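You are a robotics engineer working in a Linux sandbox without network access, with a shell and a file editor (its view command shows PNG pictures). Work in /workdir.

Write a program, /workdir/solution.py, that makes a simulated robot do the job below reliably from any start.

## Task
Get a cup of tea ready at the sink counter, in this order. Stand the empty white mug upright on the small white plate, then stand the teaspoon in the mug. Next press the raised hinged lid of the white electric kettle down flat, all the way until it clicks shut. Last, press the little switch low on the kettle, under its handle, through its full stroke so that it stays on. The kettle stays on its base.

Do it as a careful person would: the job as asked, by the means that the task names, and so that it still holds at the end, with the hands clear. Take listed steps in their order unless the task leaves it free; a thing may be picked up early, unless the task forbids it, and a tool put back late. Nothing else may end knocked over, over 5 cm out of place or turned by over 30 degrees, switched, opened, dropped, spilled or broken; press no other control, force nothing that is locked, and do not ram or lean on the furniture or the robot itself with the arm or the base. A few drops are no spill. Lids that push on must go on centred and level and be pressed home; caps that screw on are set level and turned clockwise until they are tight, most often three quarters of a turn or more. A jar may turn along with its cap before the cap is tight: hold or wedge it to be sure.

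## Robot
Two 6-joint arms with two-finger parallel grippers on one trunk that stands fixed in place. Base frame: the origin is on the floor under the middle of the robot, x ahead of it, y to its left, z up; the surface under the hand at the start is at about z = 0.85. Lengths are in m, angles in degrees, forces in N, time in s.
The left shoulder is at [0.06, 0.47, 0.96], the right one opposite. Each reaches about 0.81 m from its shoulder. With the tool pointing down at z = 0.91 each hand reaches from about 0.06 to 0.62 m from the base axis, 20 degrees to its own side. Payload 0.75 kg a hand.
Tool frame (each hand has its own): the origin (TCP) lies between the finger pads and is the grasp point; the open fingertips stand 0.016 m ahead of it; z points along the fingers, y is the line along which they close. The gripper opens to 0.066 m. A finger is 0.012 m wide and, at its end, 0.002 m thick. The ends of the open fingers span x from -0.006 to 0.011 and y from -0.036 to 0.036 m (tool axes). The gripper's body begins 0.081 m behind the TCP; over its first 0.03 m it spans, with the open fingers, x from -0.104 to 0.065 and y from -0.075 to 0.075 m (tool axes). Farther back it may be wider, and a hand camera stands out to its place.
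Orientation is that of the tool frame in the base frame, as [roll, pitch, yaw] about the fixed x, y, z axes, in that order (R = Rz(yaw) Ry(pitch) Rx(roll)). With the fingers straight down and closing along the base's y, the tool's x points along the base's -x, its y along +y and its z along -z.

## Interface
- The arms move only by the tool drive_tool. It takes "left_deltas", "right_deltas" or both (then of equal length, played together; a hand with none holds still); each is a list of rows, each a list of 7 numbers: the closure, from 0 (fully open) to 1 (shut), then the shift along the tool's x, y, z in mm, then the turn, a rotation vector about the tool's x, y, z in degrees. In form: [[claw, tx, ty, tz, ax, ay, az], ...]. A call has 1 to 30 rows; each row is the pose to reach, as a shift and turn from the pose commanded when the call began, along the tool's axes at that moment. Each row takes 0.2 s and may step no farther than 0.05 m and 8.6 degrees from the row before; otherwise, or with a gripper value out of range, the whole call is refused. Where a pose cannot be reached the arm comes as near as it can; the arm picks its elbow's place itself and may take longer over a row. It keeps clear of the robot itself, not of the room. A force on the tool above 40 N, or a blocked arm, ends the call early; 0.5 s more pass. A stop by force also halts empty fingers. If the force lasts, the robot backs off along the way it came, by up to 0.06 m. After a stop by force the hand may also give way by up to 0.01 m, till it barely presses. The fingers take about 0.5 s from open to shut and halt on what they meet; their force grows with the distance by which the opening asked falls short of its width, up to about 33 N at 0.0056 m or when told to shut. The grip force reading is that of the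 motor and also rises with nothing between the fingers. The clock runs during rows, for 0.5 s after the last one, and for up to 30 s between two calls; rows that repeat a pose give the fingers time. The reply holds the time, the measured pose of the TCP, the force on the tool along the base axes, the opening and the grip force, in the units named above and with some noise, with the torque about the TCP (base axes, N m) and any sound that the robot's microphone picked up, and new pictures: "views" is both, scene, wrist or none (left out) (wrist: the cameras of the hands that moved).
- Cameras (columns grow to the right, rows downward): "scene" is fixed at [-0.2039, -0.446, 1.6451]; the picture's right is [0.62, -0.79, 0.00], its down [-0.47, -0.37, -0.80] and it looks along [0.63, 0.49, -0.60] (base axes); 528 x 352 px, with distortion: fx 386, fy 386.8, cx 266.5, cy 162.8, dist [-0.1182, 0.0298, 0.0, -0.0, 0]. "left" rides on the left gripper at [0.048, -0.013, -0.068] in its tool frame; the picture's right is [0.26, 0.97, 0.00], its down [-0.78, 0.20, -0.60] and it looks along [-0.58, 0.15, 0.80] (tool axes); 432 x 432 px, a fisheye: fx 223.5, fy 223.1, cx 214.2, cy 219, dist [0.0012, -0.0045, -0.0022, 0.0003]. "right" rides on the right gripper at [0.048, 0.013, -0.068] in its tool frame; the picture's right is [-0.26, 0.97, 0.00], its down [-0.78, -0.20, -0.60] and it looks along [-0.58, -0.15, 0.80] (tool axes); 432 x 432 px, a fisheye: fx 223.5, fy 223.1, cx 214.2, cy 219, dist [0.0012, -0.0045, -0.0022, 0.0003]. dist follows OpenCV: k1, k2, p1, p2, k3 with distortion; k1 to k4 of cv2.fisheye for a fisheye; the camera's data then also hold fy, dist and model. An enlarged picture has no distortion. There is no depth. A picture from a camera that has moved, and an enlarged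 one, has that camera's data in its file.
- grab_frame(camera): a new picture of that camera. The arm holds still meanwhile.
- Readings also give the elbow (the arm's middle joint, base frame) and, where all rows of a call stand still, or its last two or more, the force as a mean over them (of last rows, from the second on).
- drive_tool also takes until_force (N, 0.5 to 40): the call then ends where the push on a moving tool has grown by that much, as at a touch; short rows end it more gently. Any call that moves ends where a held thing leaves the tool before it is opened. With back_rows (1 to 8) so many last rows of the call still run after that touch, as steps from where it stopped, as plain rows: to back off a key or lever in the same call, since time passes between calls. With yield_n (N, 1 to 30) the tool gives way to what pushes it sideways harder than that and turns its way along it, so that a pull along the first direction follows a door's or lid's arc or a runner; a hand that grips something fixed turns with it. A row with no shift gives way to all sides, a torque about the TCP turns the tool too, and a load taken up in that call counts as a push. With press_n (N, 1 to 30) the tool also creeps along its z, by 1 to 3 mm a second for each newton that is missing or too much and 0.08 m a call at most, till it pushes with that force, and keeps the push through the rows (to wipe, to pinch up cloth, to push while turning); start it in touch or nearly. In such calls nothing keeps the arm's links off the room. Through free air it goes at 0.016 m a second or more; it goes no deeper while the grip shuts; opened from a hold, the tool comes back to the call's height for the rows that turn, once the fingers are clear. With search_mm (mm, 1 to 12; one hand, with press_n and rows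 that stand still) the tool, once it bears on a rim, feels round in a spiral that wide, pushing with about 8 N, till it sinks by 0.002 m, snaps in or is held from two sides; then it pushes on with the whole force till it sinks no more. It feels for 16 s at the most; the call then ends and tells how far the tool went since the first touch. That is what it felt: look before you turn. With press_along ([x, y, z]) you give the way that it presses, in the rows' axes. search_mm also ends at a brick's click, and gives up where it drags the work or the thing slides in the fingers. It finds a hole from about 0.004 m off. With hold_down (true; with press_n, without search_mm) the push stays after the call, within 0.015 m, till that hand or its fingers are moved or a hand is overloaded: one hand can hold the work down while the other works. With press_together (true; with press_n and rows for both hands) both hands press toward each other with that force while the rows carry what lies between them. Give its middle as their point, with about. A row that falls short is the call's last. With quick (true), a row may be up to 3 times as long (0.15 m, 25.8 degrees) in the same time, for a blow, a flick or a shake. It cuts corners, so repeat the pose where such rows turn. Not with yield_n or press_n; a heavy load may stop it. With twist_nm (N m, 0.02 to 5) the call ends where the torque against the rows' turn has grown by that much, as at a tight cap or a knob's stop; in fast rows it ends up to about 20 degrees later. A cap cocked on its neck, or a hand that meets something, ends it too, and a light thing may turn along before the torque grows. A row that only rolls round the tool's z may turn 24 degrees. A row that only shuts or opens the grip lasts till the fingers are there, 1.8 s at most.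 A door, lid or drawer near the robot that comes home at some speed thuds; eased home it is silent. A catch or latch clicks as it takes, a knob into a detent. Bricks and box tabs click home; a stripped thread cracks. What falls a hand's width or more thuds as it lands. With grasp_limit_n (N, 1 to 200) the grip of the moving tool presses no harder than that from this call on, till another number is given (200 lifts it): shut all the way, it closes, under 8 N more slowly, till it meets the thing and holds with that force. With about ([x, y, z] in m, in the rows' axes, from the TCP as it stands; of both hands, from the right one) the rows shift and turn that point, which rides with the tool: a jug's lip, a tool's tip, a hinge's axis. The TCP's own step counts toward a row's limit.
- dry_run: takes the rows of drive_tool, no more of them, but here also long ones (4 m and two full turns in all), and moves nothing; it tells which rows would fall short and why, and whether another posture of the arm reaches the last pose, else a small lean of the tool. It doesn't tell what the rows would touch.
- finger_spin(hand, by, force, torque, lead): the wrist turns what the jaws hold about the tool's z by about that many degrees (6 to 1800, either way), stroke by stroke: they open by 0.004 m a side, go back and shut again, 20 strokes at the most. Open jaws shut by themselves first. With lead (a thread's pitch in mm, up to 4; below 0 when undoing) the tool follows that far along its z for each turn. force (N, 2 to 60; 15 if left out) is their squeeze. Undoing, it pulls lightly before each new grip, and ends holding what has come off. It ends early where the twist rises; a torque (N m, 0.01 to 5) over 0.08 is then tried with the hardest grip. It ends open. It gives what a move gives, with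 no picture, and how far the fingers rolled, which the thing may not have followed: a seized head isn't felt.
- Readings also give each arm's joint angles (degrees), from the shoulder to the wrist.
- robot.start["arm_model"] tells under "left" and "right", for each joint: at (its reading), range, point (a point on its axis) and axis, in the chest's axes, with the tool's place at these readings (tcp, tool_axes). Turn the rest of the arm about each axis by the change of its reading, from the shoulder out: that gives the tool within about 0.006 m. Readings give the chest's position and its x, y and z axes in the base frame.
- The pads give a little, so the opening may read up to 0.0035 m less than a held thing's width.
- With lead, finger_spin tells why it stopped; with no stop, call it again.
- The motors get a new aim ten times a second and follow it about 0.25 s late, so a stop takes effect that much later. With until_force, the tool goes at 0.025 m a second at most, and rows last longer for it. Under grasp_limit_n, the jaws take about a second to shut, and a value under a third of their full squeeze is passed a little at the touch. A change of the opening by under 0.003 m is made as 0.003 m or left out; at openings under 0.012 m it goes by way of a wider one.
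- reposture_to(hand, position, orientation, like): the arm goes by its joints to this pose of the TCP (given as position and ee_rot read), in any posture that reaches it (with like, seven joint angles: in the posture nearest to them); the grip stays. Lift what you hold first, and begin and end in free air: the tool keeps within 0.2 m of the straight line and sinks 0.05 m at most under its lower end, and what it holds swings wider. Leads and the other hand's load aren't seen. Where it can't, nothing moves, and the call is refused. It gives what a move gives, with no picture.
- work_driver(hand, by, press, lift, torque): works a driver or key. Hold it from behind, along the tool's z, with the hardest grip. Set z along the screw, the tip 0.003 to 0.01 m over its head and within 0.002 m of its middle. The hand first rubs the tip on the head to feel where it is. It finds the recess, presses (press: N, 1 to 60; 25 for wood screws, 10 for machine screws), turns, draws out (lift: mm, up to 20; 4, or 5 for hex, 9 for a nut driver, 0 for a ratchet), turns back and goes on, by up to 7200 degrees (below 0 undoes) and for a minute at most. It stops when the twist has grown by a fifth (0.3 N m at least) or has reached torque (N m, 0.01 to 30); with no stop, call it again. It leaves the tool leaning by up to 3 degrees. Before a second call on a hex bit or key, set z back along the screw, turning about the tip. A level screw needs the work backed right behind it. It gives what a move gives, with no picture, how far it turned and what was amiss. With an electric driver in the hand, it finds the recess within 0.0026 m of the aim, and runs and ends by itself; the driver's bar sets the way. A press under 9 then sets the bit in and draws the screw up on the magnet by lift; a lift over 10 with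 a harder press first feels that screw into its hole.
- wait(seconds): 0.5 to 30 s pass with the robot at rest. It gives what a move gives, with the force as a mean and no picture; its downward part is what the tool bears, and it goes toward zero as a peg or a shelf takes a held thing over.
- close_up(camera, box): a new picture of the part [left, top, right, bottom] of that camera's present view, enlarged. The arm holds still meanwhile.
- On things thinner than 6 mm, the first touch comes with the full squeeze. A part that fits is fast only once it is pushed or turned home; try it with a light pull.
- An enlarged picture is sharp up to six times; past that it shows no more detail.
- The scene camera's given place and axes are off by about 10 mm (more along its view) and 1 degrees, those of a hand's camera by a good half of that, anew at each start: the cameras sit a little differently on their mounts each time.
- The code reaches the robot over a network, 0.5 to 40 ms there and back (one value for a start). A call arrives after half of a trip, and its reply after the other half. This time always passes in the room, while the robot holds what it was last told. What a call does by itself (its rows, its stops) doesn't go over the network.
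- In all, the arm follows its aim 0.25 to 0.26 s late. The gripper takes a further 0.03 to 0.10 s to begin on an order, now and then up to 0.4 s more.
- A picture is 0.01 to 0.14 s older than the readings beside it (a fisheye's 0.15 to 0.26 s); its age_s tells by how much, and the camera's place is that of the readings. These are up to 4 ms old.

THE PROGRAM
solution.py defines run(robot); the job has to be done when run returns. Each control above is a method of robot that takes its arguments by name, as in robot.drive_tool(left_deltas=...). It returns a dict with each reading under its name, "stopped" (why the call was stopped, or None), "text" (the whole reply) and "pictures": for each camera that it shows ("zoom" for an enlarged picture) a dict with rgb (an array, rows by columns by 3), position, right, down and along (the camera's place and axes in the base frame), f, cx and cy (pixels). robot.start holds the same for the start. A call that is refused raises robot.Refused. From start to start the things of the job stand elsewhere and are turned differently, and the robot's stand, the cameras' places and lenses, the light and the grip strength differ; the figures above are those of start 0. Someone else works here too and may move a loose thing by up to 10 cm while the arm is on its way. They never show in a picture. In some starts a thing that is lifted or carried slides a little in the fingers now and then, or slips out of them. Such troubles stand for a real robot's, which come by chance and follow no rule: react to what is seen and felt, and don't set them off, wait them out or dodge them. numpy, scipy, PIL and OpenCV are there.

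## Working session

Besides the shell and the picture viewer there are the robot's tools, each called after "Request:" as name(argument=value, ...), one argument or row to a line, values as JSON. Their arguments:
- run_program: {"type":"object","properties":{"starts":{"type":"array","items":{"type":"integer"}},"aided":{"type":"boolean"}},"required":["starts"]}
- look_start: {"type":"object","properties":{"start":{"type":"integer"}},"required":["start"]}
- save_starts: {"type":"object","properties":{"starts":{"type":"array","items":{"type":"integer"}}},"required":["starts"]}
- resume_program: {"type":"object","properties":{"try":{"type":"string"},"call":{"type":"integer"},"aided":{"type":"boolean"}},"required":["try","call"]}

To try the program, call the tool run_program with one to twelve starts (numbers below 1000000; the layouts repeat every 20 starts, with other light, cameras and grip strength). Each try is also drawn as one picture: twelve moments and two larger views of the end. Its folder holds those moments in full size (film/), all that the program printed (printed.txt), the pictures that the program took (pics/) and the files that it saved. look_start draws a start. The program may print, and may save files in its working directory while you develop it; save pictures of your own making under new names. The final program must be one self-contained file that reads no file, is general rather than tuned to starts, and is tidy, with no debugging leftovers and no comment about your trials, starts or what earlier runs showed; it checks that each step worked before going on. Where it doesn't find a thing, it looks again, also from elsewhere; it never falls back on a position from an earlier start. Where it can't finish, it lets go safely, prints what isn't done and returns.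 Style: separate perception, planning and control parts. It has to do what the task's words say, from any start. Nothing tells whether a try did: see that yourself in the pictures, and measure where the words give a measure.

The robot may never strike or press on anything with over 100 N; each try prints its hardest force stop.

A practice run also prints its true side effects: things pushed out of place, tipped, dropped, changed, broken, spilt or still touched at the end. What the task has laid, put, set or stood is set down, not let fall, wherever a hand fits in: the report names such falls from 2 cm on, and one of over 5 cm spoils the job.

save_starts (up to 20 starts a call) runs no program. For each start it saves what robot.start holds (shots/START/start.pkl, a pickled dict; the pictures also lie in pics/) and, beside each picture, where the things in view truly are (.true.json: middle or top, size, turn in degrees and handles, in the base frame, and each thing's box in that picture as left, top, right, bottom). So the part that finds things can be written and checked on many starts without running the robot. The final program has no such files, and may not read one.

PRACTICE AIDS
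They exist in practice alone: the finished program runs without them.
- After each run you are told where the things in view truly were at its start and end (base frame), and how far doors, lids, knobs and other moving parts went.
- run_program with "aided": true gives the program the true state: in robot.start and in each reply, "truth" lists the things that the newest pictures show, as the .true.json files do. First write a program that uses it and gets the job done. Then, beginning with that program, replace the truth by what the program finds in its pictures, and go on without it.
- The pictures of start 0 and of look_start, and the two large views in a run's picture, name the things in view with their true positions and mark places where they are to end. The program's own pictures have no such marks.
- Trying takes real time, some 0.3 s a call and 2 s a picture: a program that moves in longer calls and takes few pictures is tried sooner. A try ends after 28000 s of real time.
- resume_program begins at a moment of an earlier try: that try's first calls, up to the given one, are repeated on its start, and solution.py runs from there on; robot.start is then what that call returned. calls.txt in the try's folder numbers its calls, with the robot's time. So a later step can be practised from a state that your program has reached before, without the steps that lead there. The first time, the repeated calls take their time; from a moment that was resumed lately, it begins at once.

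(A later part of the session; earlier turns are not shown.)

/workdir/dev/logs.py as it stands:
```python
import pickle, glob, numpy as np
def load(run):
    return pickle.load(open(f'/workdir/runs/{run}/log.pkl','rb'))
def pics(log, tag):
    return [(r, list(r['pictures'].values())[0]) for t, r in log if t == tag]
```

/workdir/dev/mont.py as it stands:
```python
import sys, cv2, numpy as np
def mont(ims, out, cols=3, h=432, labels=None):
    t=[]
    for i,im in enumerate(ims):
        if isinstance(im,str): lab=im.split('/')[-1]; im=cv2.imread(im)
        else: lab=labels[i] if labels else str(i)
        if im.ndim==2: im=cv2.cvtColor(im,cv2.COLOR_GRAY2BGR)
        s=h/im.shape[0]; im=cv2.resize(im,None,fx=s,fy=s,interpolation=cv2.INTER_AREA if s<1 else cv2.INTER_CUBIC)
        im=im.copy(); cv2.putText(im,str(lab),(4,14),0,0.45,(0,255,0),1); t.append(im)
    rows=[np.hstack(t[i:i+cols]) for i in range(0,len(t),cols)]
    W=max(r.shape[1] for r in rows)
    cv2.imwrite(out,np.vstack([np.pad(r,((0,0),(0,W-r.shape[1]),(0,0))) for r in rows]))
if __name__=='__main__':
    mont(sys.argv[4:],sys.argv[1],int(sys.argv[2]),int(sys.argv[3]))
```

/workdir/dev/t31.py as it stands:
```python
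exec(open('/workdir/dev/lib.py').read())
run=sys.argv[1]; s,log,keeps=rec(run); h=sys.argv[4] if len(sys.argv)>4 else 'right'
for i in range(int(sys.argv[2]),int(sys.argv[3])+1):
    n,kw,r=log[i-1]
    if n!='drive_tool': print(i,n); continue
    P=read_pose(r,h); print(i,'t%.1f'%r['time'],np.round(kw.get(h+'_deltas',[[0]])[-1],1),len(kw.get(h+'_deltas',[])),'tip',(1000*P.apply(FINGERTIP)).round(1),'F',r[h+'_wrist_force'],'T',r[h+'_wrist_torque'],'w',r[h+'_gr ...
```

```bash
cd /workdir; cat src/g_spoon.py; cat src/o_plans.py
```

```text
# ======================================================================================
# Perception: the spoon. Its frame lies under its middle, with x towards the bowl.
# ======================================================================================

SPOON_LENGTH = 0.125
SPOON_HANDLE = ([-0.0625, 0.026], [0.0064, 0.0026])
SPOON_HEIGHTS = ([-0.0625, 0.026, 0.035], [0.002, 0.004, 0.0055])
SPOON_OVAL = (0.0445, 0.018, 0.0122)
SPOON_STRIP = Grid((-0.086, -0.0225), (0.076, 0.023), 0.00125)


def slope_products(image):
    """The products xx, yy and xy of an image's slopes, as means over its colours."""
    dx, dy = np.gradient(np.atleast_3d(image), axis=(0, 1))
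    return [np.einsum("ijk,ijk->ij", a, b) / a.shape[2] for a, b in ((dx, dx), (dy, dy), (dx, dy))]


def swirl(image, average):
    """How steeply an image is shaded in the direction in which it is least so."""
    xx, yy, xy = (average(part) for part in slope_products(image))
    return np.sqrt(np.maximum((xx + yy) / 2 - np.hypot((xx - yy) / 2, xy), 0))


def steel_shading(colours):
    """The brightness without dark specks, and the tint: both vary widely on curved steel."""
    disc = cv2.getStructuringElement(cv2.MORPH_ELLIPSE, (5, 5))
    return (5 * cv2.morphologyEx(colours.mean(axis=2), cv2.MORPH_CLOSE, disc),
            15 * (colours[..., 0] - colours[..., 2]))


def find_gleams(views, grid, count):
    """The places that shine most like a spoon's bowl, the likeliest first."""
    colours, shown = rectify(views, grid.points(COUNTER_Z + 0.005))
    shown = cv2.erode(shown.astype(np.uint8), np.ones((9, 9)))
    gleam = np.prod([swirl(blur(image, 1.5), lambda part: blur(shown * part, 5.0))
                     for image in steel_shading(blur(np.log(colours + 15), 0.6))], axis=0)
    peaks = np.argwhere((gleam == cv2.dilate(gleam, np.ones((17, 17)))) & (gleam > 0.015))
    return grid.place(peaks[np.argsort(-gleam[tuple(peaks.T)])[:count]])


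def spoon_zones():
    """Weights over SPOON_STRIP for the parts of a spoon and of its surroundings."""
    x, y, _ = np.moveaxis(SPOON_STRIP.points(), -1, 0)
    middle, long, short = SPOON_OVAL
    beside = np.abs(y) - np.interp(x, *SPOON_HANDLE)
    along = (x > -0.061) & (x < 0.024)
    oval = np.hypot((x - middle) / long, y / short)
    margin = along & (np.abs(beside - 0.007) < 0.0045)
    flanks = along * np.exp(-(beside / 0.001)**2)
    zones = {"handle": along & (beside < -0.001), "left": margin & (y > 0), "right": margin & (y < 0),
             "left_edge": flanks * (y > 0), "right_edge": flanks * (y < 0),
             "past": (x < -0.066) & (beside < 0.002),
             "bowl": oval < 0.8, "brim": np.exp(-((oval - 1) / 0.08)**2)}
    zones = {name: zone / zone.sum() for name, zone in zones.items()}
    twice = 2 * np.arctan2(y / short**2, (x - middle) / long**2)
    zones.update(brim_cos=zones["brim"] * np.cos(twice), brim_sin=zones["brim"] * np.sin(twice))
    return {name: np.float32(zone) for name, zone in zones.items()}


SPOON_ZONES = spoon_zones()


def match_spoon(views, guess, reach, with_bowl=True):
    """(score, pose) of the best match of a spoon, slid by up to reach from the guess.

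    A handle scores by its two straight edges and its smoothness, a bowl by its oval edge
    and its shine. Each gives about 1 when it shows clearly."""
    points = Grid(np.subtract(SPOON_STRIP.low, reach), np.add(SPOON_STRIP.high, reach),
                  SPOON_STRIP.cell).points()
    points[..., 2] = np.interp(points[..., 0], *SPOON_HEIGHTS)
    colours, shown = rectify(views, guess.apply(points))
    shown = cv2.erode(shown.astype(np.uint8), np.ones((5, 5)))
    colours = blur(np.log(colours + 15), 0.6)

    def mean(image, zone):
        return cv2.matchTemplate(np.float32(shown * image), SPOON_ZONES[zone], cv2.TM_CCORR)

    xx, yy, xy = slope_products(colours)
    lengthwise, slanting = (part / (xx + yy + 0.025**2) for part in (yy - xx, 2 * xy))
    inside, left, right = (mean(np.minimum(np.sqrt(xx), 0.06), zone) + 0.003
                           for zone in ("handle", "left", "right"))
    left_edge, right_edge, past = (mean(lengthwise, zone) for zone in ("left_edge", "right_edge", "past"))
    score = np.minimum(left_edge, right_edge) - 0.5 * np.maximum(past, 0)
    if with_bowl:
        score += 0.5 * np.maximum(1 - inside / np.minimum(left, right), 0)
        score += mean(slanting, "brim_sin") - mean(lengthwise, "brim_cos")
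        for image in steel_shading(colours):
            score += np.minimum(swirl(blur(image, 1.0), lambda part: mean(part, "bowl")), 0.4)
    best = np.unravel_index(score.argmax(), score.shape)
    slide = np.r_[SPOON_STRIP.cell * np.array(best) - reach, 0]
    return float(score[best]), guess.shifted(guess.R @ slide)


def best_match(views, guesses, reach, with_bowl=True):
    views = [view for view in views if view.shows(view.project(guesses[0].p), -100)] or views
    return max((match_spoon(views, guess, reach, with_bowl) for guess in guesses),
               key=lambda match: match[0])


def refind_spoon(views, guess):
    """The pose of a spoon that lies on the counter close to the guess, or None."""
    score, spoon = best_match(views, [guess.slid(0, 0, swing) for swing in range(-6, 7)], 0.0075)
    return spoon if score > 1.4 else None


def find_spoon(views, grid):
    """The pose of the spoon that lies on the counter with its bowl on the grid, or None."""
    matches = []
    for place in find_gleams(views, grid, 10):
        _, rough = best_match(views, [Pose(place - SPOON_OVAL[0] * level(heading), turn(heading * UP))
                                      for heading in range(0, 360, 4)], 0.015)
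        matches.append(best_match(views, [rough.slid(0, 0, swing) for swing in range(-3, 4)], 0.0025))
        if matches[-1][0] > 1.8:
            break
    score, spoon = max(matches, key=lambda match: match[0], default=(0.0, None))
    return spoon if score > 1.6 else None


def find_standing_spoon(views, mug):
    """The pose of a spoon that stands in the mug and leans on its rim, or None."""
    guesses = []
    for heading, slope in product(range(0, 360, 3), (50, 56, 62, 68)):
        axes = turn(heading * UP) @ turn([0, slope, 0])
        rest = mug.rim - (MUG_RADIUS - 0.002) * level(heading)
        inside = (MUG_HEIGHT - MUG_FLOOR) / np.sin(np.radians(slope))
        if angle_between(axes[:, 2], views[0].pose.p - rest) < 62:
            guesses.append(Pose(rest + (inside - SPOON_LENGTH / 2) * axes[:, 0], axes))
    score, spoon = best_match(views, guesses, 0.00375, with_bowl=False) if guesses else (0.0, None)
    return spoon if score > 0.35 else None


def find_jug_flank(view):
    """The y up to which the blue jug reaches in a view from its left, or None."""
    red, _, blue = np.moveaxis(blur(view.rgb, 1.5), 2, 0)
    pixels = np.argwhere(blue > 1.35 * red + 12)[:, ::-1]
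    x, y, _ = view.on_level(pixels).T
    y = y[(x > 0.25) & (x < 0.65) & (y > -0.9) & (y < -0.4)]
    return float(np.percentile(y, 99.5)) if len(y) > 300 else None


# ======================================================================================
# Planning: the moves
# ======================================================================================

PINCH_OPENING, PINCH_DEPTH = 0.034, 0.020
CARRY_HEIGHT = 0.031
SPOON_GRIP = 0.103


def bearing(side, place):
    """The heading from a shoulder to a place."""
    return heading_of(place - SHOULDER[side])


def pinch(tilt, flank, roll):
    """The tool's pose on the mug's wall, from the middle of its rim, heading along x."""
    ahead = 0.5 * PINCH_DEPTH * np.tan(np.radians(tilt)) + 0.002
    return tip_pose(np.array([ahead, flank * (MUG_RADIUS - 0.003), -PINCH_DEPTH]),
                    tilted(0, tilt, roll))


def holding(grip, rim, heading):
    """The tool's pose that holds the upright mug with its rim's middle at rim."""
    return Pose(rim, turn(heading * UP)) @ grip


def upright_over(axes, held, foot):
    """The tool's pose, near these axes, that holds the mug upright with its foot at foot.

    held is the pose of the mug's rim in the tool."""
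    off = np.cross(axes @ held.R[:, 2], UP)
    axes = turn(np.degrees(off)) @ axes
    return Pose(foot - axes @ held.apply(-MUG_RIM.height * UP), axes)


def pinch_is_free(grip, heading, mug):
    """Whether the outer finger stays clear of the mug's handle."""
    if mug.handle is None:
        return True
    finger = heading_of(grip.apply([0, 0, -0.01])) + heading
    return abs(wrap(mug.handle - finger)) > 55


def plan_carry(side, grip, start, end, blocks):
    """Poses that carry the mug from one (rim, heading) to another, and their merit."""
    (a, first), (b, last) = start, end
    best = (-np.inf, None)
    for detour in (0.0, 0.04, 0.08, 0.13):
        share = np.linspace(0, 1, 13)[:, None]
        rims = a + share * (b - a) + np.sin(np.pi * share) * [-detour, 0, 0]
        poses = [holding(grip, rim, first + s * wrap(last - first))
                 for rim, s in zip(rims, share[:, 0])]
        gaps = [min(block.distance(rim - [[0, 0, 0.0], [0, 0, 0.07]]).min() for block in blocks
                    if block.top > COUNTER_Z + 0.05) - 0.078 for rim in rims]
        room = 1 + (min(gaps) - min(gaps[0], gaps[-1], 0.025)) / 0.02
        value = min(path_merit(side, poses, blocks), room) - 2 * detour
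        best = max(best, (value, poses), key=lambda option: option[0])
    return best


@dataclass(frozen=True)
class MugMove:
    side: str
    grip: Pose
    pick_heading: float
    place_heading: float
    target: np.ndarray
    merit: float


def place_options(side, grip, target, blocks):
    """(merit, heading) of the ways to stand the held mug at target, the best first."""
    options = []
    for swing in range(-70, 71, 10):
        heading = bearing(side, target) + swing
        pose = holding(grip, target + MUG_RIM.height * UP, heading)
        value = min(merit(side, pose.shifted(lift * UP), blocks) for lift in (0.0, 0.07))
        options.append((value - abs(swing) / 400, heading))
    return sorted((option for option in options if option[0] > 0), reverse=True)


def plan_mug_move(side, mug, target, blocks):
    """The best way for this arm to move the mug so that it stands at target, or None."""
    lift = (COUNTER_Z + CARRY_HEIGHT + MUG_RIM.height) * UP
    candidates = []
    for tilt, flank, roll in product((10, 18, 24, 30, 36), (1, -1), (180, 0)):
        grip = pinch(tilt, flank, roll)
        places = place_options(side, grip, target, blocks)
        picks = place_options(side, grip, mug.foot, blocks) if places else []
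        picks = [option for option in picks if pinch_is_free(grip, option[1], mug)]
        cost = abs(tilt - 15) / 45 + 0.3 * (roll == 0)
        candidates += [(min(a, b) - cost, cost, grip, first, last)
                       for (a, first), (b, last) in product(picks[:4], places[:4])]
    best = None
    for value, cost, grip, first, last in sorted(candidates, key=lambda c: -c[0])[:40]:
        if best is not None and best.merit >= value - 0.1:
            break
        carry, _ = plan_carry(side, grip, (mug.foot * [1, 1, 0] + lift, first),
                              (target * [1, 1, 0] + lift, last), blocks)
        if carry > 0 and (best is None or min(value, carry - cost) > best.merit):
            best = MugMove(side, grip, first, last, target, min(value, carry - cost))
    return best


def free_spots(blocks, radius):
    """Places on the counter where a thing this wide has room."""
    places = Grid((0.36, -0.30), (0.56, 0.20), 0.025).points().reshape(-1, 3)
    gap = np.min([block.distance(places + 0.005 * UP) for block in blocks if block is not COUNTER],
                 axis=0)
    return places[gap > radius]


def plan_mug_onto_plate(mug, plate, blocks):
    """The move onto the plate or, if that is awkward, to a spot that both arms reach well."""
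    moves = [plan_mug_move(side, mug, plate + PLATE_FLOOR * UP, blocks) for side in SHOULDER]
    best = max(filter(None, moves), key=lambda move: move.merit, default=None)
    if best is not None and best.merit > 0.5:
        return best
    side = min(SHOULDER, key=lambda name: level_distance(SHOULDER[name], mug.foot))
    spots = free_spots(blocks, 0.075)
    farther = np.max([level_distance(spots, shoulder) for shoulder in SHOULDER.values()], axis=0)
    for spot in spots[np.argsort(farther)[:6]]:
        if level_distance(spot, mug.foot) < 0.05:
            break
        move = plan_mug_move(side, mug, spot, blocks)
        if move is not None and (best is None or move.merit > best.merit + 0.15):
            return move
    return best


def spoon_in_hand(pick):
    """The spoon's pose in the tool once it is pinched at this pose, in line with the fingers."""
    heading = heading_of(np.cross(pick.R[:, 1], UP))
    middle = pick.apply(FINGERTIP) + (SPOON_GRIP - SPOON_LENGTH / 2) * level(heading)
    return pick.inverse() @ Pose(middle, turn(heading * UP))


def spoon_path(axes, held, mug):
    """Poses that lower the held spoon from over the mug until its bowl meets the floor."""
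    end = axes @ held.apply([SPOON_LENGTH / 2, 0, 0.004])
    lean = -axes @ held.R[:, 0] * [1, 1, 0]
    places = [mug.rim + 0.022 * UP + 0.005 * lean, mug.rim - 0.015 * UP - 0.010 * lean,
              mug.foot + MUG_FLOOR * UP - 0.045 * lean]
    return [Pose(place - end, axes) for place in places]


def spoon_lookout(axes, mug):
    """A pose from which the hand with the spoon sees the mug, on its way to these axes."""
    heading = heading_of(axes[:, 2])
    return Pose(mug.rim + 0.05 * UP - 0.07 * level(heading), tilted(heading, 30, 180))


def plan_spoon_axes(side, held, mug, blocks, roll):
    """(merit, axes) of the best way to stand the held spoon in the mug, or None.

    roll is the angle of the arm's last joint at the outset."""
    upright = angle_between(held.R[:, 0], UP)
    options = []
    for swing, lean in product(range(-70, 71, 10), (22, 28)):
        axes = tilted(bearing(side, mug.foot) + swing, max(upright - lean, 0), 180)
        path = spoon_path(axes, held, mug)
        value = min(path_merit(side, path, blocks), merit(side, spoon_lookout(axes, mug), blocks))
        if value > 0:
            winding = abs(joints_for(side, path[0])[5] - roll)
            options.append((min(value, 0.8) - abs(abs(swing) - 40) / 300 - winding / 1500
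                            - (lean - 22) / 60, axes))
    return max(options, key=lambda option: option[0], default=None)


@dataclass(frozen=True)
class SpoonPick:
    side: str
    pose: Pose
    merit: float


def plan_spoon_picks(spoon, blocks):
    """The ways to pinch the handle so that the hand's camera sees the bowl, the best first.

    The shutting fingers swing the spoon into line if they stand askew to it."""
    tip = spoon.apply([SPOON_LENGTH / 2 - SPOON_GRIP, 0, 0])
    picks = []
    for side, skew, pitch in product(SHOULDER, range(-40, 41, 8), (0, 8, 16, 24, -8, -16)):
        pose = tip_pose(tip, tilted(heading_of(spoon.R[:, 0]) + skew, pitch))
        value = min(merit(side, pose.shifted(lift * UP), blocks) for lift in (0.0, 0.07))
        if value > 0:
            picks.append(SpoonPick(side, pose, min(value, 0.8) - abs(skew) / 70 - abs(pitch) / 40))
    return sorted(picks, key=lambda pick: -pick.merit)


@dataclass(frozen=True)
class Push:
    """A push with the shut fingers from one flank of the kettle."""
    side: str
    flank: int
    heading: float
    tilt: float


def lid_push_pose(push, kettle, angle, above=0.0):
    tip = lid_frame(kettle, angle).apply([-0.077, push.flank * 0.027, 0.007 + above])
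    return tip_pose(tip, tilted(push.heading, push.tilt + angle / 8))


def switch_push_pose(push, kettle, above, back=0.0):
    """The pose with the fingers' lower corner this far above the switch, drawn back by back."""
    tip = kettle.apply([0.112, push.flank * 0.004, 0.0465 + above])
    return tip_pose(tip + back * (0.6 * UP - level(push.heading)), tilted(push.heading, push.tilt))


def plan_push(kettle, poses_of, tilts, blocks):
    """The best push whose poses, given by poses_of, an arm can take, or None."""
    options = []
    for side, flank, slant, tilt in product(SHOULDER, (1, -1), (25, 35, 45, 55, 65, 75), tilts):
        push = Push(side, flank, heading_of(-kettle.R[:, 0]) + flank * slant, tilt)
        value = path_merit(side, poses_of(push), blocks)
        if value > 0:
            options.append((value - abs(slant - 48) / 100 - abs(tilt - tilts[0]) / 60, push))
    return max(options, key=lambda option: option[0])[1] if options else None


def plan_lid_push(kettle, blocks):
    def poses_of(push):
        return [lid_push_pose(push, kettle, LID_OPEN, 0.04)] + [
            lid_push_pose(push, kettle, angle) for angle in (80, 60, 40, 20, -5)]
    return plan_push(kettle, poses_of, (48, 56, 40), blocks)


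def plan_switch_push(kettle, blocks):
    def poses_of(push):
        return [switch_push_pose(push, kettle, *where)
                for where in ((0.006, 0.08), (0.006, 0.0), (-0.012, 0.0))]
    return plan_push(kettle, poses_of, (52, 60), blocks)
```

```bash
cd /workdir; python3 dev/t31.py 012_start9 88 100 right | cut -c1-200; echo; python3 dev/t31.py 012_start9 182 190 right | cut -c1-200;  python3 dev/t31.py 012_start9 210 218 right | cut -c1-200; grep -n "FINGERTIP" src/*.py | head
```

```text
88 grab_frame
89 t130.1 [0.5 0.  0.  0.  0.  0.  0. ] 4 tip [ 473.3 -362.1  871.6] F [0.1, 0.7, -7.3] T [-0.09, -0.14, 0.01] w 0.0338 0.0 None
90 t131.5 [ 0.5  4.1  6.7 41.7 -1.8  2.  -0. ] 4 tip [ 474.8 -360.7  850.4] F [0.4, -0.7, 11.4] T [-0.01, 0.59, 0.02] w 0.0342 0.0 None
91 t132.4 [ 0.5  1.7 -0.2  3.4 -0.3 -0.2  0.5] 2 tip [ 475.2 -360.9  850.2] F [5.7, 1.5, 17.8] T [-0.14, 0.77, 0.18] w 0.0346 2.1 None
92 t133.3 [ 0.5  0.7  1.   3.2 -0.3  0.   0.2] 2 tip [ 475.1 -361.   850.3] F [4.4, 0.7, 21.4] T [-0.16, 0.82, 0.36] w 0.0346 1.8 None
93 t134.3 [ 0.5  0.6  1.   3.3 -0.4  0.2  0.1] 2 tip [ 475.2 -361.   850.4] F [7.6, 1.5, 26.2] T [-0.33, 0.9, 0.34] w 0.0346 1.7 None
94 t135.2 [ 0.5 -0.6 -0.3  2.3 -0.6  0.5  0. ] 2 tip [ 474.8 -361.   850.3] F [-12.2, -2.7, 19.7] T [-0.21, 0.11, 0.09] w 0.0338 0.0 None
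95 t136.2 [ 0.5 -0.2  1.1  3.5 -0.4  0.7 -0.5] 2 tip [ 474.9 -360.9  850.1] F [-15.4, -5.4, 22.0] T [0.18, 0.19, 0.01] w 0.0342 0.6 None
96 t136.9 [0.5 0.  0.  0.  0.  0.  0. ] 1 tip [ 475.  -360.9  850.1] F [-14.2, -5.3, 22.8] T [0.17, 0.11, 0.02] w 0.0342 1.0 None
97 grab_frame
98 t138.2 [ 0.5  1.9  2.3 11.1 -0.3  0.5 -0.6] 2 tip [ 475.2 -360.9  850.4] F [2.6, 0.7, 4.3] T [0.04, -0.08, 0.06] w 0.0346 2.3 stopped in row 2 (right hand): the force on the tool passed its limit a
99 t140.8 [  0.5  -5.9  -2.7 -77.8   0.7  -0.8  -0.4] 10 tip [ 477.5 -360.1  914.3] F [-1.4, -0.6, -9.1] T [0.03, -0.35, 0.05] w 0.0338 0.0 None
100 t144.3 [   0.5  158.7  111.3 -217.9    0.6   -0.9   73.9] 15 tip [ 306.8 -464.8 1134.6] F [11.9, 0.9, 8.3] T [-0.07, -0.3, 0.01] w 0.0338 0.0 None

182 t263.2 [ 0.5 -1.2  1.5  4.  -0.4  0.2  0.1] 2 tip [ 475.1 -362.9  850.5] F [-20.8, -9.0, 16.9] T [0.13, 0.14, 0.17] w 0.0349 2.8 None
183 t264.1 [ 0.5  1.8  3.1  5.9 -0.4  0.3  0.3] 2 tip [ 475.5 -362.8  850.4] F [-3.6, -5.0, 27.8] T [-0.03, 1.08, 0.19] w 0.0349 3.6 None
184 t265.1 [ 0.5  0.2  1.1  3.7 -0.1  0.   0.3] 2 tip [ 475.9 -362.9  850.3] F [0.7, -5.3, 35.0] T [-0.08, 1.35, 0.42] w 0.0356 4.9 None
185 t266.0 [ 0.5  0.2  1.4  3.6 -0.4  0.1  0.3] 2 tip [ 475.8 -363.   850.4] F [-7.4, -6.7, 34.0] T [-0.1, 0.5, 0.44] w 0.0353 4.4 None
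186 t266.7 [0.5 0.  0.  0.  0.  0.  0. ] 1 tip [ 475.7 -363.   850.4] F [-8.1, -6.6, 34.0] T [-0.12, 0.6, 0.48] w 0.0353 4.1 None
187 grab_frame
188 t267.9 [ 0.5 -3.6 -4.   6.2  0.1 -0.2  0.2] 2 tip [ 475.4 -362.9  850.7] F [5.4, 1.7, 6.9] T [-0.01, 0.14, 0.04] w 0.0349 3.1 stopped in row 2 (right hand): the force on the tool passed its limit 
189 t270.5 [  0.5  -5.8  -2.8 -77.8   0.7  -0.8  -0.4] 10 tip [ 476.  -361.8  916.2] F [-0.5, -0.4, -8.5] T [0.01, -0.33, 0.03] w 0.0338 0.1 None
190 t274.0 [   0.5  152.   113.3 -217.5    0.5   -0.5   75.2] 15 tip [ 307.9 -466.5 1134.1] F [7.5, 0.4, 4.0] T [-0.07, -0.3, 0.04] w 0.0338 0.1 None
210 grab_frame
211 t305.2 [0.5 0.  0.  0.  0.  0.  0. ] 4 tip [ 475.2 -359.6  873.3] F [5.1, 1.2, -6.3] T [-0.01, 0.31, 0.03] w 0.0338 0.1 None
212 t306.6 [ 0.5 10.2  5.4 42.9 -2.3  1.8  0.2] 4 tip [ 473.5 -361.6  850.6] F [0.4, -0.8, 11.7] T [-0.09, 0.47, 0.02] w 0.0342 0.0 None
213 t307.5 [ 0.5 -2.6 -2.8  1.7  0.1 -0.1 -0.3] 2 tip [ 473.9 -361.6  850.4] F [-19.2, -4.3, 11.6] T [0.03, -0.01, 0.07] w 0.0349 2.6 None
214 t308.5 [ 0.5 -2.   1.3  3.7 -0.2  0.1 -0.5] 2 tip [ 474.3 -361.6  850.4] F [-22.6, -7.1, 16.3] T [0.16, 0.13, -0.01] w 0.0353 3.6 None
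215 t309.4 [ 0.5  3.3  3.5  7.  -0.5  0.8  0.1] 2 tip [ 474.4 -361.6  850.3] F [-3.5, -2.9, 28.2] T [-0.05, 1.14, 0.09] w 0.0353 3.9 None
216 t310.4 [ 0.5 -0.3  0.4  3.5 -0.1  0.2  0.4] 2 tip [ 474.4 -361.7  850.3] F [-5.3, -4.7, 33.3] T [0.01, 1.23, 0.13] w 0.0353 3.6 None
217 t311.5 [ 0.5 -0.5  0.6  3.5 -0.3 -0.2  0.4] 2 tip [ 474.1 -361.4  850.7] F [2.9, 0.7, 5.5] T [0.03, 0.04, 0.12] w 0.0349 3.2 stopped in row 2 (right hand): the force on the tool passed its limit a
218 t314.1 [  0.5  -5.8  -2.6 -77.7   0.7  -0.8  -0.4] 10 tip [ 474.7 -360.   914.2] F [-0.7, -1.1, -9.0] T [0.17, -0.31, -0.04] w 0.0338 0.2 None
src/d_fingers.py:6:FINGERTIP = np.array([0.0057, 0.0, 0.016])
src/m_kin.py:57:    return Pose(tip - axes @ FINGERTIP, axes)
src/o_plans.py:134:    middle = pick.apply(FINGERTIP) + (SPOON_GRIP - SPOON_LENGTH / 2) * level(heading)
```

```bash
cd /workdir; cat dev/lib.py; cat src/m_kin.py; cat src/d_fingers.py; cat src/c_map.py
```

```text
import glob, sys, json, pickle, time
sys.path.insert(0,'/workdir/dev')
for f in sorted(glob.glob('/workdir/src/*.py')):
    exec(compile(open(f).read(), f, 'exec'))
from logs import *
from mont import mont
np.set_printoptions(precision=3, suppress=True, linewidth=170)
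def read_pose(r,h): return Pose(np.array(r[h+'_position']), Rotation.from_euler('xyz', r[h+'_ee_rot'], degrees=True).as_matrix())
def bgr(a): return np.clip(a,0,255).astype(np.uint8)[...,::-1].copy()
def truth(start): return {t['name']:t for t in start['truth']}
def draw(im, uv, col=(0,255,0), s=1, r=0):
    for u in np.reshape(uv,(-1,2)):
        if np.isfinite(u).all() and np.abs(u).max()<1e4: cv2.circle(im,(int(round((u[0]+.5)*s-.5)),int(round((u[1]+.5)*s-.5))),r,col,-1)
    return im
def big(view, s=2): return cv2.resize(bgr(view.rgb),None,fx=s,fy=s,interpolation=cv2.INTER_CUBIC)
def levelled(run):
    import os
    s,log=load(run); f=f'/workdir/runs/{run}/lev.pkl'
    tiles=[View.of(p) for r,p in pics(log,'tile')]; given=tiles[0].pose
    hv=[(tag,list(r['pictures'])[0],View.of(list(r['pictures'].values())[0])) for tag,r in log if tag in('fing','kv','mv')]
    if os.path.exists(f): p,R,H=pickle.load(open(f,'rb')); pose=Pose(p,R); H=[Pose(*x) for x in H]
    else:
        use=[View.of(s['pictures']['right']),hv[0][2],hv[7][2]]; pose=given
        for it in range(2):
            M=CounterMap([t.at(pose) for t in tiles]); pose=level_scene(pose,given,[M.locate(v) for v in use],[v.pose for v in use])
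        M=CounterMap([t.at(pose) for t in tiles]); H=[M.locate(v).view.pose for _,_,v in hv]
        pickle.dump((pose.p,pose.R,[(x.p,x.R) for x in H]),open(f,'wb'))
    return s,log,pose,[t.at(pose) for t in tiles],[(a,b,v.at(x)) for (a,b,v),x in zip(hv,H)]
RUNS3=('003_start0','003_start6','003_start11','003_start13')
def rec(run):
    return pickle.load(open(f'/workdir/runs/{run}/rec.pkl','rb'))
def rec_views(run):
    """(call number, camera, View placed as the program had it, opening)"""
    s,log,keeps=rec(run); scene=None; out=[]
    sc=[k for k in keeps if k[0]=='scene']
    scene=Pose(*sc[-1][2][0]) if sc else None
    mounts={k[2][0]:Pose(*k[2][1]) for k in keeps if k[0]=='mount'}
    hv={k[1]:k[2] for k in keeps if k[0]=='view'}
    for i,(name,kw,r) in enumerate(log,1):
        for cam,p in (r.get('pictures') or {}).items():
            v=View.of(p); cam=kw.get('camera',cam)
            if cam=='scene': out.append((i,cam,v.at(scene) if scene else v,None))
            elif i in hv: out.append((i,cam,replace(v.at(Pose(*hv[i][1])),hidden=finger_mask(v,mounts[cam],hv[i][2]) if cam in mounts else None),hv[i][2]))
            else: out.append((i,cam,v,r.get(cam+'_gripper_width')))
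    return out
def kept(run,name): return [(k[1],k[2]) for k in rec(run)[2] if k[0]==name]
def spoons():
    return [(r,k,[View(v[0].astype(np.float32),Pose(v[1],v[2]),v[3],v[4],v[5],v[6],None if v[7] is None else v[7].astype(np.float32)) for v in vs],Pose(*P)) for r,k,vs,P in pickle.load(open('/workdir/dev/spoons.pkl','rb'))]
# ======================================================================================
# Planning: the arm's kinematics
# ======================================================================================

SHOULDER = {"left": np.array([0.06, 0.47, 0.96]), "right": np.array([0.06, -0.47, 0.96])}
UPPER_ARM = np.array([0.06, 0.0, 0.30])
FOREARM, WRIST_TO_TCP = 0.30, 0.20
JOINT_LOW = np.array([-170.0, -100.0, 28.0, -168.0, 15.0, -170.0])
JOINT_HIGH = np.array([170.0, 66.0, 170.0, 168.0, 122.0, 170.0])
HOME = np.array([0.0, -19.0, 90.0, 0.0, 108.0, 0.0])


def euler(order, angles):
    return Rotation.from_euler(order, angles, degrees=True).as_matrix()


def arm_frames(side, q):
    """The elbow, the wrist and the tool's pose at joint angles q."""
    elbow = SHOULDER[side] + euler("ZY", q[:2]) @ UPPER_ARM
    forearm = euler("ZY", [q[0], q[1] + q[2]])
    wrist = elbow + FOREARM * forearm[:, 2]
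    axes = forearm @ euler("ZYZ", q[3:])
    return elbow, wrist, Pose(wrist + WRIST_TO_TCP * axes[:, 2], axes)


def tool_pose(side, q):
    return arm_frames(side, q)[2]


def joints_for(side, pose):
    """Joint angles for a pose of the tool; the elbow is straight if that is too far."""
    wrist = pose.p - WRIST_TO_TCP * pose.R[:, 2] - SHOULDER[side]
    upper = np.linalg.norm(UPPER_ARM)
    crank = np.arctan2(UPPER_ARM[0], UPPER_ARM[2])
    bend = np.arccos(np.clip((wrist @ wrist - upper**2 - FOREARM**2) / (2 * upper * FOREARM), -1, 1))
    lean = (np.arctan2(np.hypot(wrist[0], wrist[1]), wrist[2])
            - np.arctan2(FOREARM * np.sin(bend), upper + FOREARM * np.cos(bend)))
    q = [heading_of(wrist), np.degrees(lean - crank), np.degrees(bend + crank)]
    m = euler("ZY", [q[0], q[1] + q[2]]).T @ pose.R
    return np.r_[q, np.degrees([np.arctan2(m[1, 2], m[0, 2]), np.arccos(np.clip(m[2, 2], -1, 1)),
                                np.arctan2(m[2, 1], -m[2, 0])])]


def joint_room(q):
    """Degrees left to the nearest limit of a joint."""
    return float(np.minimum(q - JOINT_LOW, JOINT_HIGH - q).min())


def tilted(heading, tilt, roll=0.0):
    """Tool axes whose fingers point down, swung by tilt towards heading; unrolled, the
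    hand's camera is on the side that faces away from the heading."""
    return euler("ZYZ", [heading, 180.0 - tilt, roll])


def tip_pose(tip, axes):
    """The tool's pose that has the middle of the fingertips at tip."""
    return Pose(tip - axes @ FINGERTIP, axes)


# ======================================================================================
# Perception: the fingers in the hand's own camera
# ======================================================================================

FULL_OPENING = 0.066
FINGERTIP = np.array([0.0057, 0.0, 0.016])


def finger_edges(opening, side):
    """Corners (back inner, front inner, front outer) of a fingertip and its edges' runs."""
    y = side * opening / 2
    corners = np.array([[0.0008, y, 0.016], [0.0106, y, 0.016], [0.0106, y + side * 0.0022, 0.016]])
    runs = np.array([[-0.358, side * 0.098, -1], [0.204, side * 0.098, -1], [0.204, side * 0.42, -1]])
    return corners, runs


def finger_outline(opening):
    parts = []
    for side in (1, -1):
        (back, front, outer), runs = finger_edges(opening, side)
        parts += [Outline.line(back, back + 0.045 * runs[0], [1, side, 0], 24),
                  Outline.line(outer, outer + 0.025 * runs[2], [-1, 0, 0], 18),
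                  Outline.line(back, front, [0, 0.4 * side, -1], 5)]
    return Outline.join(parts)


def finger_mask(view, mount, opening, grow=5):
    """1 where the fingers cover the picture of a camera with this pose on the tool."""
    mask = np.zeros(view.rgb.shape[:2], np.uint8)
    share = np.linspace(0, 1, 12)[:, None, None]
    for side in (1, -1):
        corners, runs = finger_edges(opening, side)
        wedge = corners + share * runs * [[0.085], [0.06], [0.06]]
        knuckle = [(x, side * (opening / 2 + y), z) for y in (0.006, 0.016, 0.026) for x, z in
                   ((0.020, -0.040), (0.027, -0.043), (0.033, -0.052), (0.03, -0.07), (-0.03, -0.07))]
        for part in (wedge, knuckle):
            pixels = view.at(mount).project(np.reshape(part, (-1, 3))).round().astype(np.int32)
            cv2.fillConvexPoly(mask, cv2.convexHull(pixels), 1)
    return cv2.dilate(mask, np.ones((2 * grow + 1, 2 * grow + 1))).astype(np.float32)


def calibrate_mount(views, opening, given):
    """The hand camera's true pose on the tool, from the fingers' outline in views with
    differing backgrounds, or None."""
    outline = finger_outline(opening)
    grey = np.mean([view.grey for view in views], axis=0)
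    view = views[0].at(given)
    _, normals = outline.in_view(view)
    span = np.arange(-0.0165, 0.0166, 0.0015)
    shifts = np.stack(np.meshgrid(span, span, 1.5 * span), axis=-1).reshape(-1, 3)
    pixels = view.project(outline.points - shifts[:, None])
    soft = blur(np.log(grey + 15), 1.2)
    contrast = sample(soft, pixels + 2.5 * normals) - sample(soft, pixels - 2.5 * normals)
    score = np.clip(contrast, -0.5, 0.5).mean(axis=1) - 100 * (shifts**2).sum(axis=1)
    step = np.r_[shifts[score.argmax()], 0, 0, 0]
    for reach in (5, 3, 2, 2):
        pixels, normals = outline.in_view(view.at(given.nudged(step)))
        edges, rise = steepest_rise(blur(grey, 0.7), pixels, normals, reach)

        def misfit(x):
            off = ((view.at(given.nudged(x)).project(outline.points) - edges) * normals).sum(axis=1)
            return np.r_[off[rise > 3] / 0.4, x[:3] / 0.006, x[3:] / 0.35]

        fit = least_squares(misfit, step, loss="cauchy", x_scale=[0.001] * 3 + [0.3] * 3)
        step = fit.x
    close = (np.abs(fit.fun[:-6]) < 2).sum()
    return given.nudged(step) if close > 0.75 * len(pixels) else None


# ======================================================================================
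# Perception: the counter's map, and a camera's pose on it
# ======================================================================================

MAP_GRID = Grid((0.24, -0.56), (0.72, 0.40), 0.00125)
MAP_MIDDLE = np.array([0.45, -0.05, COUNTER_Z])
PATCH = 28


def speckle(colours, shown):
    """The fine pattern of a rectified picture, evened out in contrast."""
    mask = shown.astype(np.float32)
    grey = np.log(colours.mean(axis=2) + 20)
    fine = masked_blur(grey, mask, 0.8) - masked_blur(grey, mask, 3.5)
    return mask * fine / np.sqrt(masked_blur(fine**2, mask, 7.0) + 0.015**2)


@dataclass(frozen=True)
class Sighting:
    """A hand camera's view, put right, with its pixels that were matched to map points."""
    view: View
    pixels: np.ndarray
    points: np.ndarray


class CounterMap:
    """The counter from above, made of the fixed camera's close-ups."""

    def __init__(self, tiles):
        self.tiles = tiles
        self.points = MAP_GRID.points()
        self.pattern = speckle(*rectify(tiles, self.points))

    def _matches(self, view, search, stride):
        colours, shown = rectify([view], self.points)
        away = np.linalg.norm(self.points - view.pose.p, axis=-1)
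        shown &= away**2 / max(view.pose.p[2] - COUNTER_Z, 0.01) / view.focal[0] < 0.0035
        pattern = speckle(colours, shown)
        whole = cv2.erode(shown.astype(np.uint8), np.ones((PATCH, PATCH)), anchor=(0, 0),
                          borderValue=0)
        reach = int(search / MAP_GRID.cell)
        found = []
        for i, j in stride * np.argwhere(whole[::stride, ::stride]):
            top, left = max(i - reach, 0), max(j - reach, 0)
            window = self.pattern[top:i + PATCH + reach, left:j + PATCH + reach]
            score = cv2.matchTemplate(window, pattern[i:i + PATCH, j:j + PATCH],
                                      cv2.TM_CCOEFF_NORMED)
            a, b = np.unravel_index(score.argmax(), score.shape)
            if score[a, b] > 0.35 and 0 < a < score.shape[0] - 1 and 0 < b < score.shape[1] - 1:
                found.append([i, j, top + a + peak_offset(*score[a - 1:a + 2, b]),
                              left + b + peak_offset(*score[a, b - 1:b + 2])])
        found = np.reshape(found, (-1, 4)) + (PATCH - 1) / 2
        return MAP_GRID.place(found[:, :2]), MAP_GRID.place(found[:, 2:])

    def locate(self, view):
        """The Sighting of a view whose pose is roughly known, or None."""
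        guess = view.pose
        for search, stride, tolerance in ((0.075, 14, 0.004), (0.012, 14, 0.002),
                                          (0.005, 10, 0.001)):
            seen, mapped = self._matches(view, search, stride)
            if len(seen) < 10:
                return None
            _, agree = cv2.findHomography(1000 * seen[:, :2], 1000 * mapped[:, :2], cv2.RANSAC,
                                          1000 * tolerance, maxIters=5000)
            if agree is None or agree.sum() < 10:
                return None
            agree = agree.ravel() > 0
            pixels, points = view.project(seen[agree]), mapped[agree]

            def misfit(step):
                moved = view.at(guess.nudged(step))
                return np.r_[(moved.project(points) - pixels).ravel() / 0.7,
                             step[:3] / 0.01, step[3:] / 3.0]

            step = least_squares(misfit, guess.step_to(view.pose), loss="soft_l1",
                                 x_scale=[0.003] * 3 + [1.0] * 3).x
            view = view.at(guess.nudged(step))
        plausible = np.linalg.norm(step[:3]) < 0.08 and np.linalg.norm(step[3:]) < 15
        return Sighting(view, pixels, points) if plausible and len(points) >= 45 else None


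def level_scene(scene_pose, given_pose, sightings, read_poses):
    """The fixed camera's pose that agrees best with the hands' sightings.

    scene_pose is the pose that the map was made with, given_pose the one the robot tells,
    and read_poses are the hand cameras' poses as the arms read them.
    """
    picks = [np.linspace(0, len(s.points) - 1, 80).astype(int) for s in sightings]
    local = [(s.points[k] - scene_pose.p) @ scene_pose.R for s, k in zip(sightings, picks)]

    def misfit(x):
        steps = x.reshape(-1, 6)
        scene = given_pose.nudged(steps[0])
        out = [steps[0, :3] / 0.010, steps[0, 3:] / 0.8]
        for sighting, pick, rays, read, step in zip(sightings, picks, local, read_poses, steps[1:]):
            rays = rays @ scene.R.T
            points = scene.p + rays * ((COUNTER_Z - scene.p[2]) / rays[:, 2:])
            pose = read.nudged(step)
            fingers = [0.0, 0.0, 0.085]
            out += [(sighting.view.at(pose).project(points) - sighting.pixels[pick]).ravel() / 0.3,
                    (pose.apply(fingers) - read.apply(fingers)) / 0.007, step[3:] / 4.0]
        return np.concatenate(out)

    start = [given_pose.step_to(scene_pose)]
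    start += [read.step_to(s.view.pose) for s, read in zip(sightings, read_poses)]
    best = least_squares(misfit, np.concatenate(start), loss="soft_l1", x_scale="jac").x
    return given_pose.nudged(best[:6])
```

```bash
cd /workdir; cat dev/t34.py; rm -f view/a.png; python3 dev/t34.py 012_start9:83,88,97; grep -n "grab_frame\|close_up" runs/012_start9/calls.txt | sed -n 20,50p | tr '\n' ';'
```

```text
exec(open('/workdir/dev/lib.py').read())
ims=[];lab=[]
for a in sys.argv[1:]:
    run,ii=a.split(':'); vs={i:v for i,c,v,o in rec_views(run)}
    for i in ii.split(','): ims.append(bgr(vs[int(i)].rgb)); lab.append(run[4:]+':'+i)
mont(ims,'/workdir/view/a.png',3 if len(ims)!=4 and len(ims)<7 else 4,480 if len(ims)<7 else 400,lab)
75:75 108.3 s close_up;76:76 108.3 s close_up;83:83 123.6 s grab_frame;88:88 128.2 s grab_frame;97:97 136.9 s grab_frame;104:104 152.0 s close_up;105:105 152.0 s close_up;106:106 152.0 s close_up;113:113 167.1 s grab_frame;118:118 171.3 s grab_frame;127:127 180.1 s grab_frame;134:134 195.2 s close_up;135:135 195.3 s close_up;136:136 195.3 s close_up;143:143 210.6 s grab_frame;148:148 214.8 s grab_frame;157:157 223.7 s grab_frame;164:164 238.8 s close_up;165:165 238.9 s close_up;166:166 238.9 s close_up;173:173 253.8 s grab_frame;178:178 258.0 s grab_frame;187:187 266.8 s grab_frame;194:194 281.7 s close_up;195:195 281.8 s close_up;196:196 281.8 s close_up;203:203 296.9 s grab_frame;210:210 303.3 s grab_frame;223:223 325.3 s close_up;224:224 325.3 s close_up;225:225 325.3 s close_up;
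```

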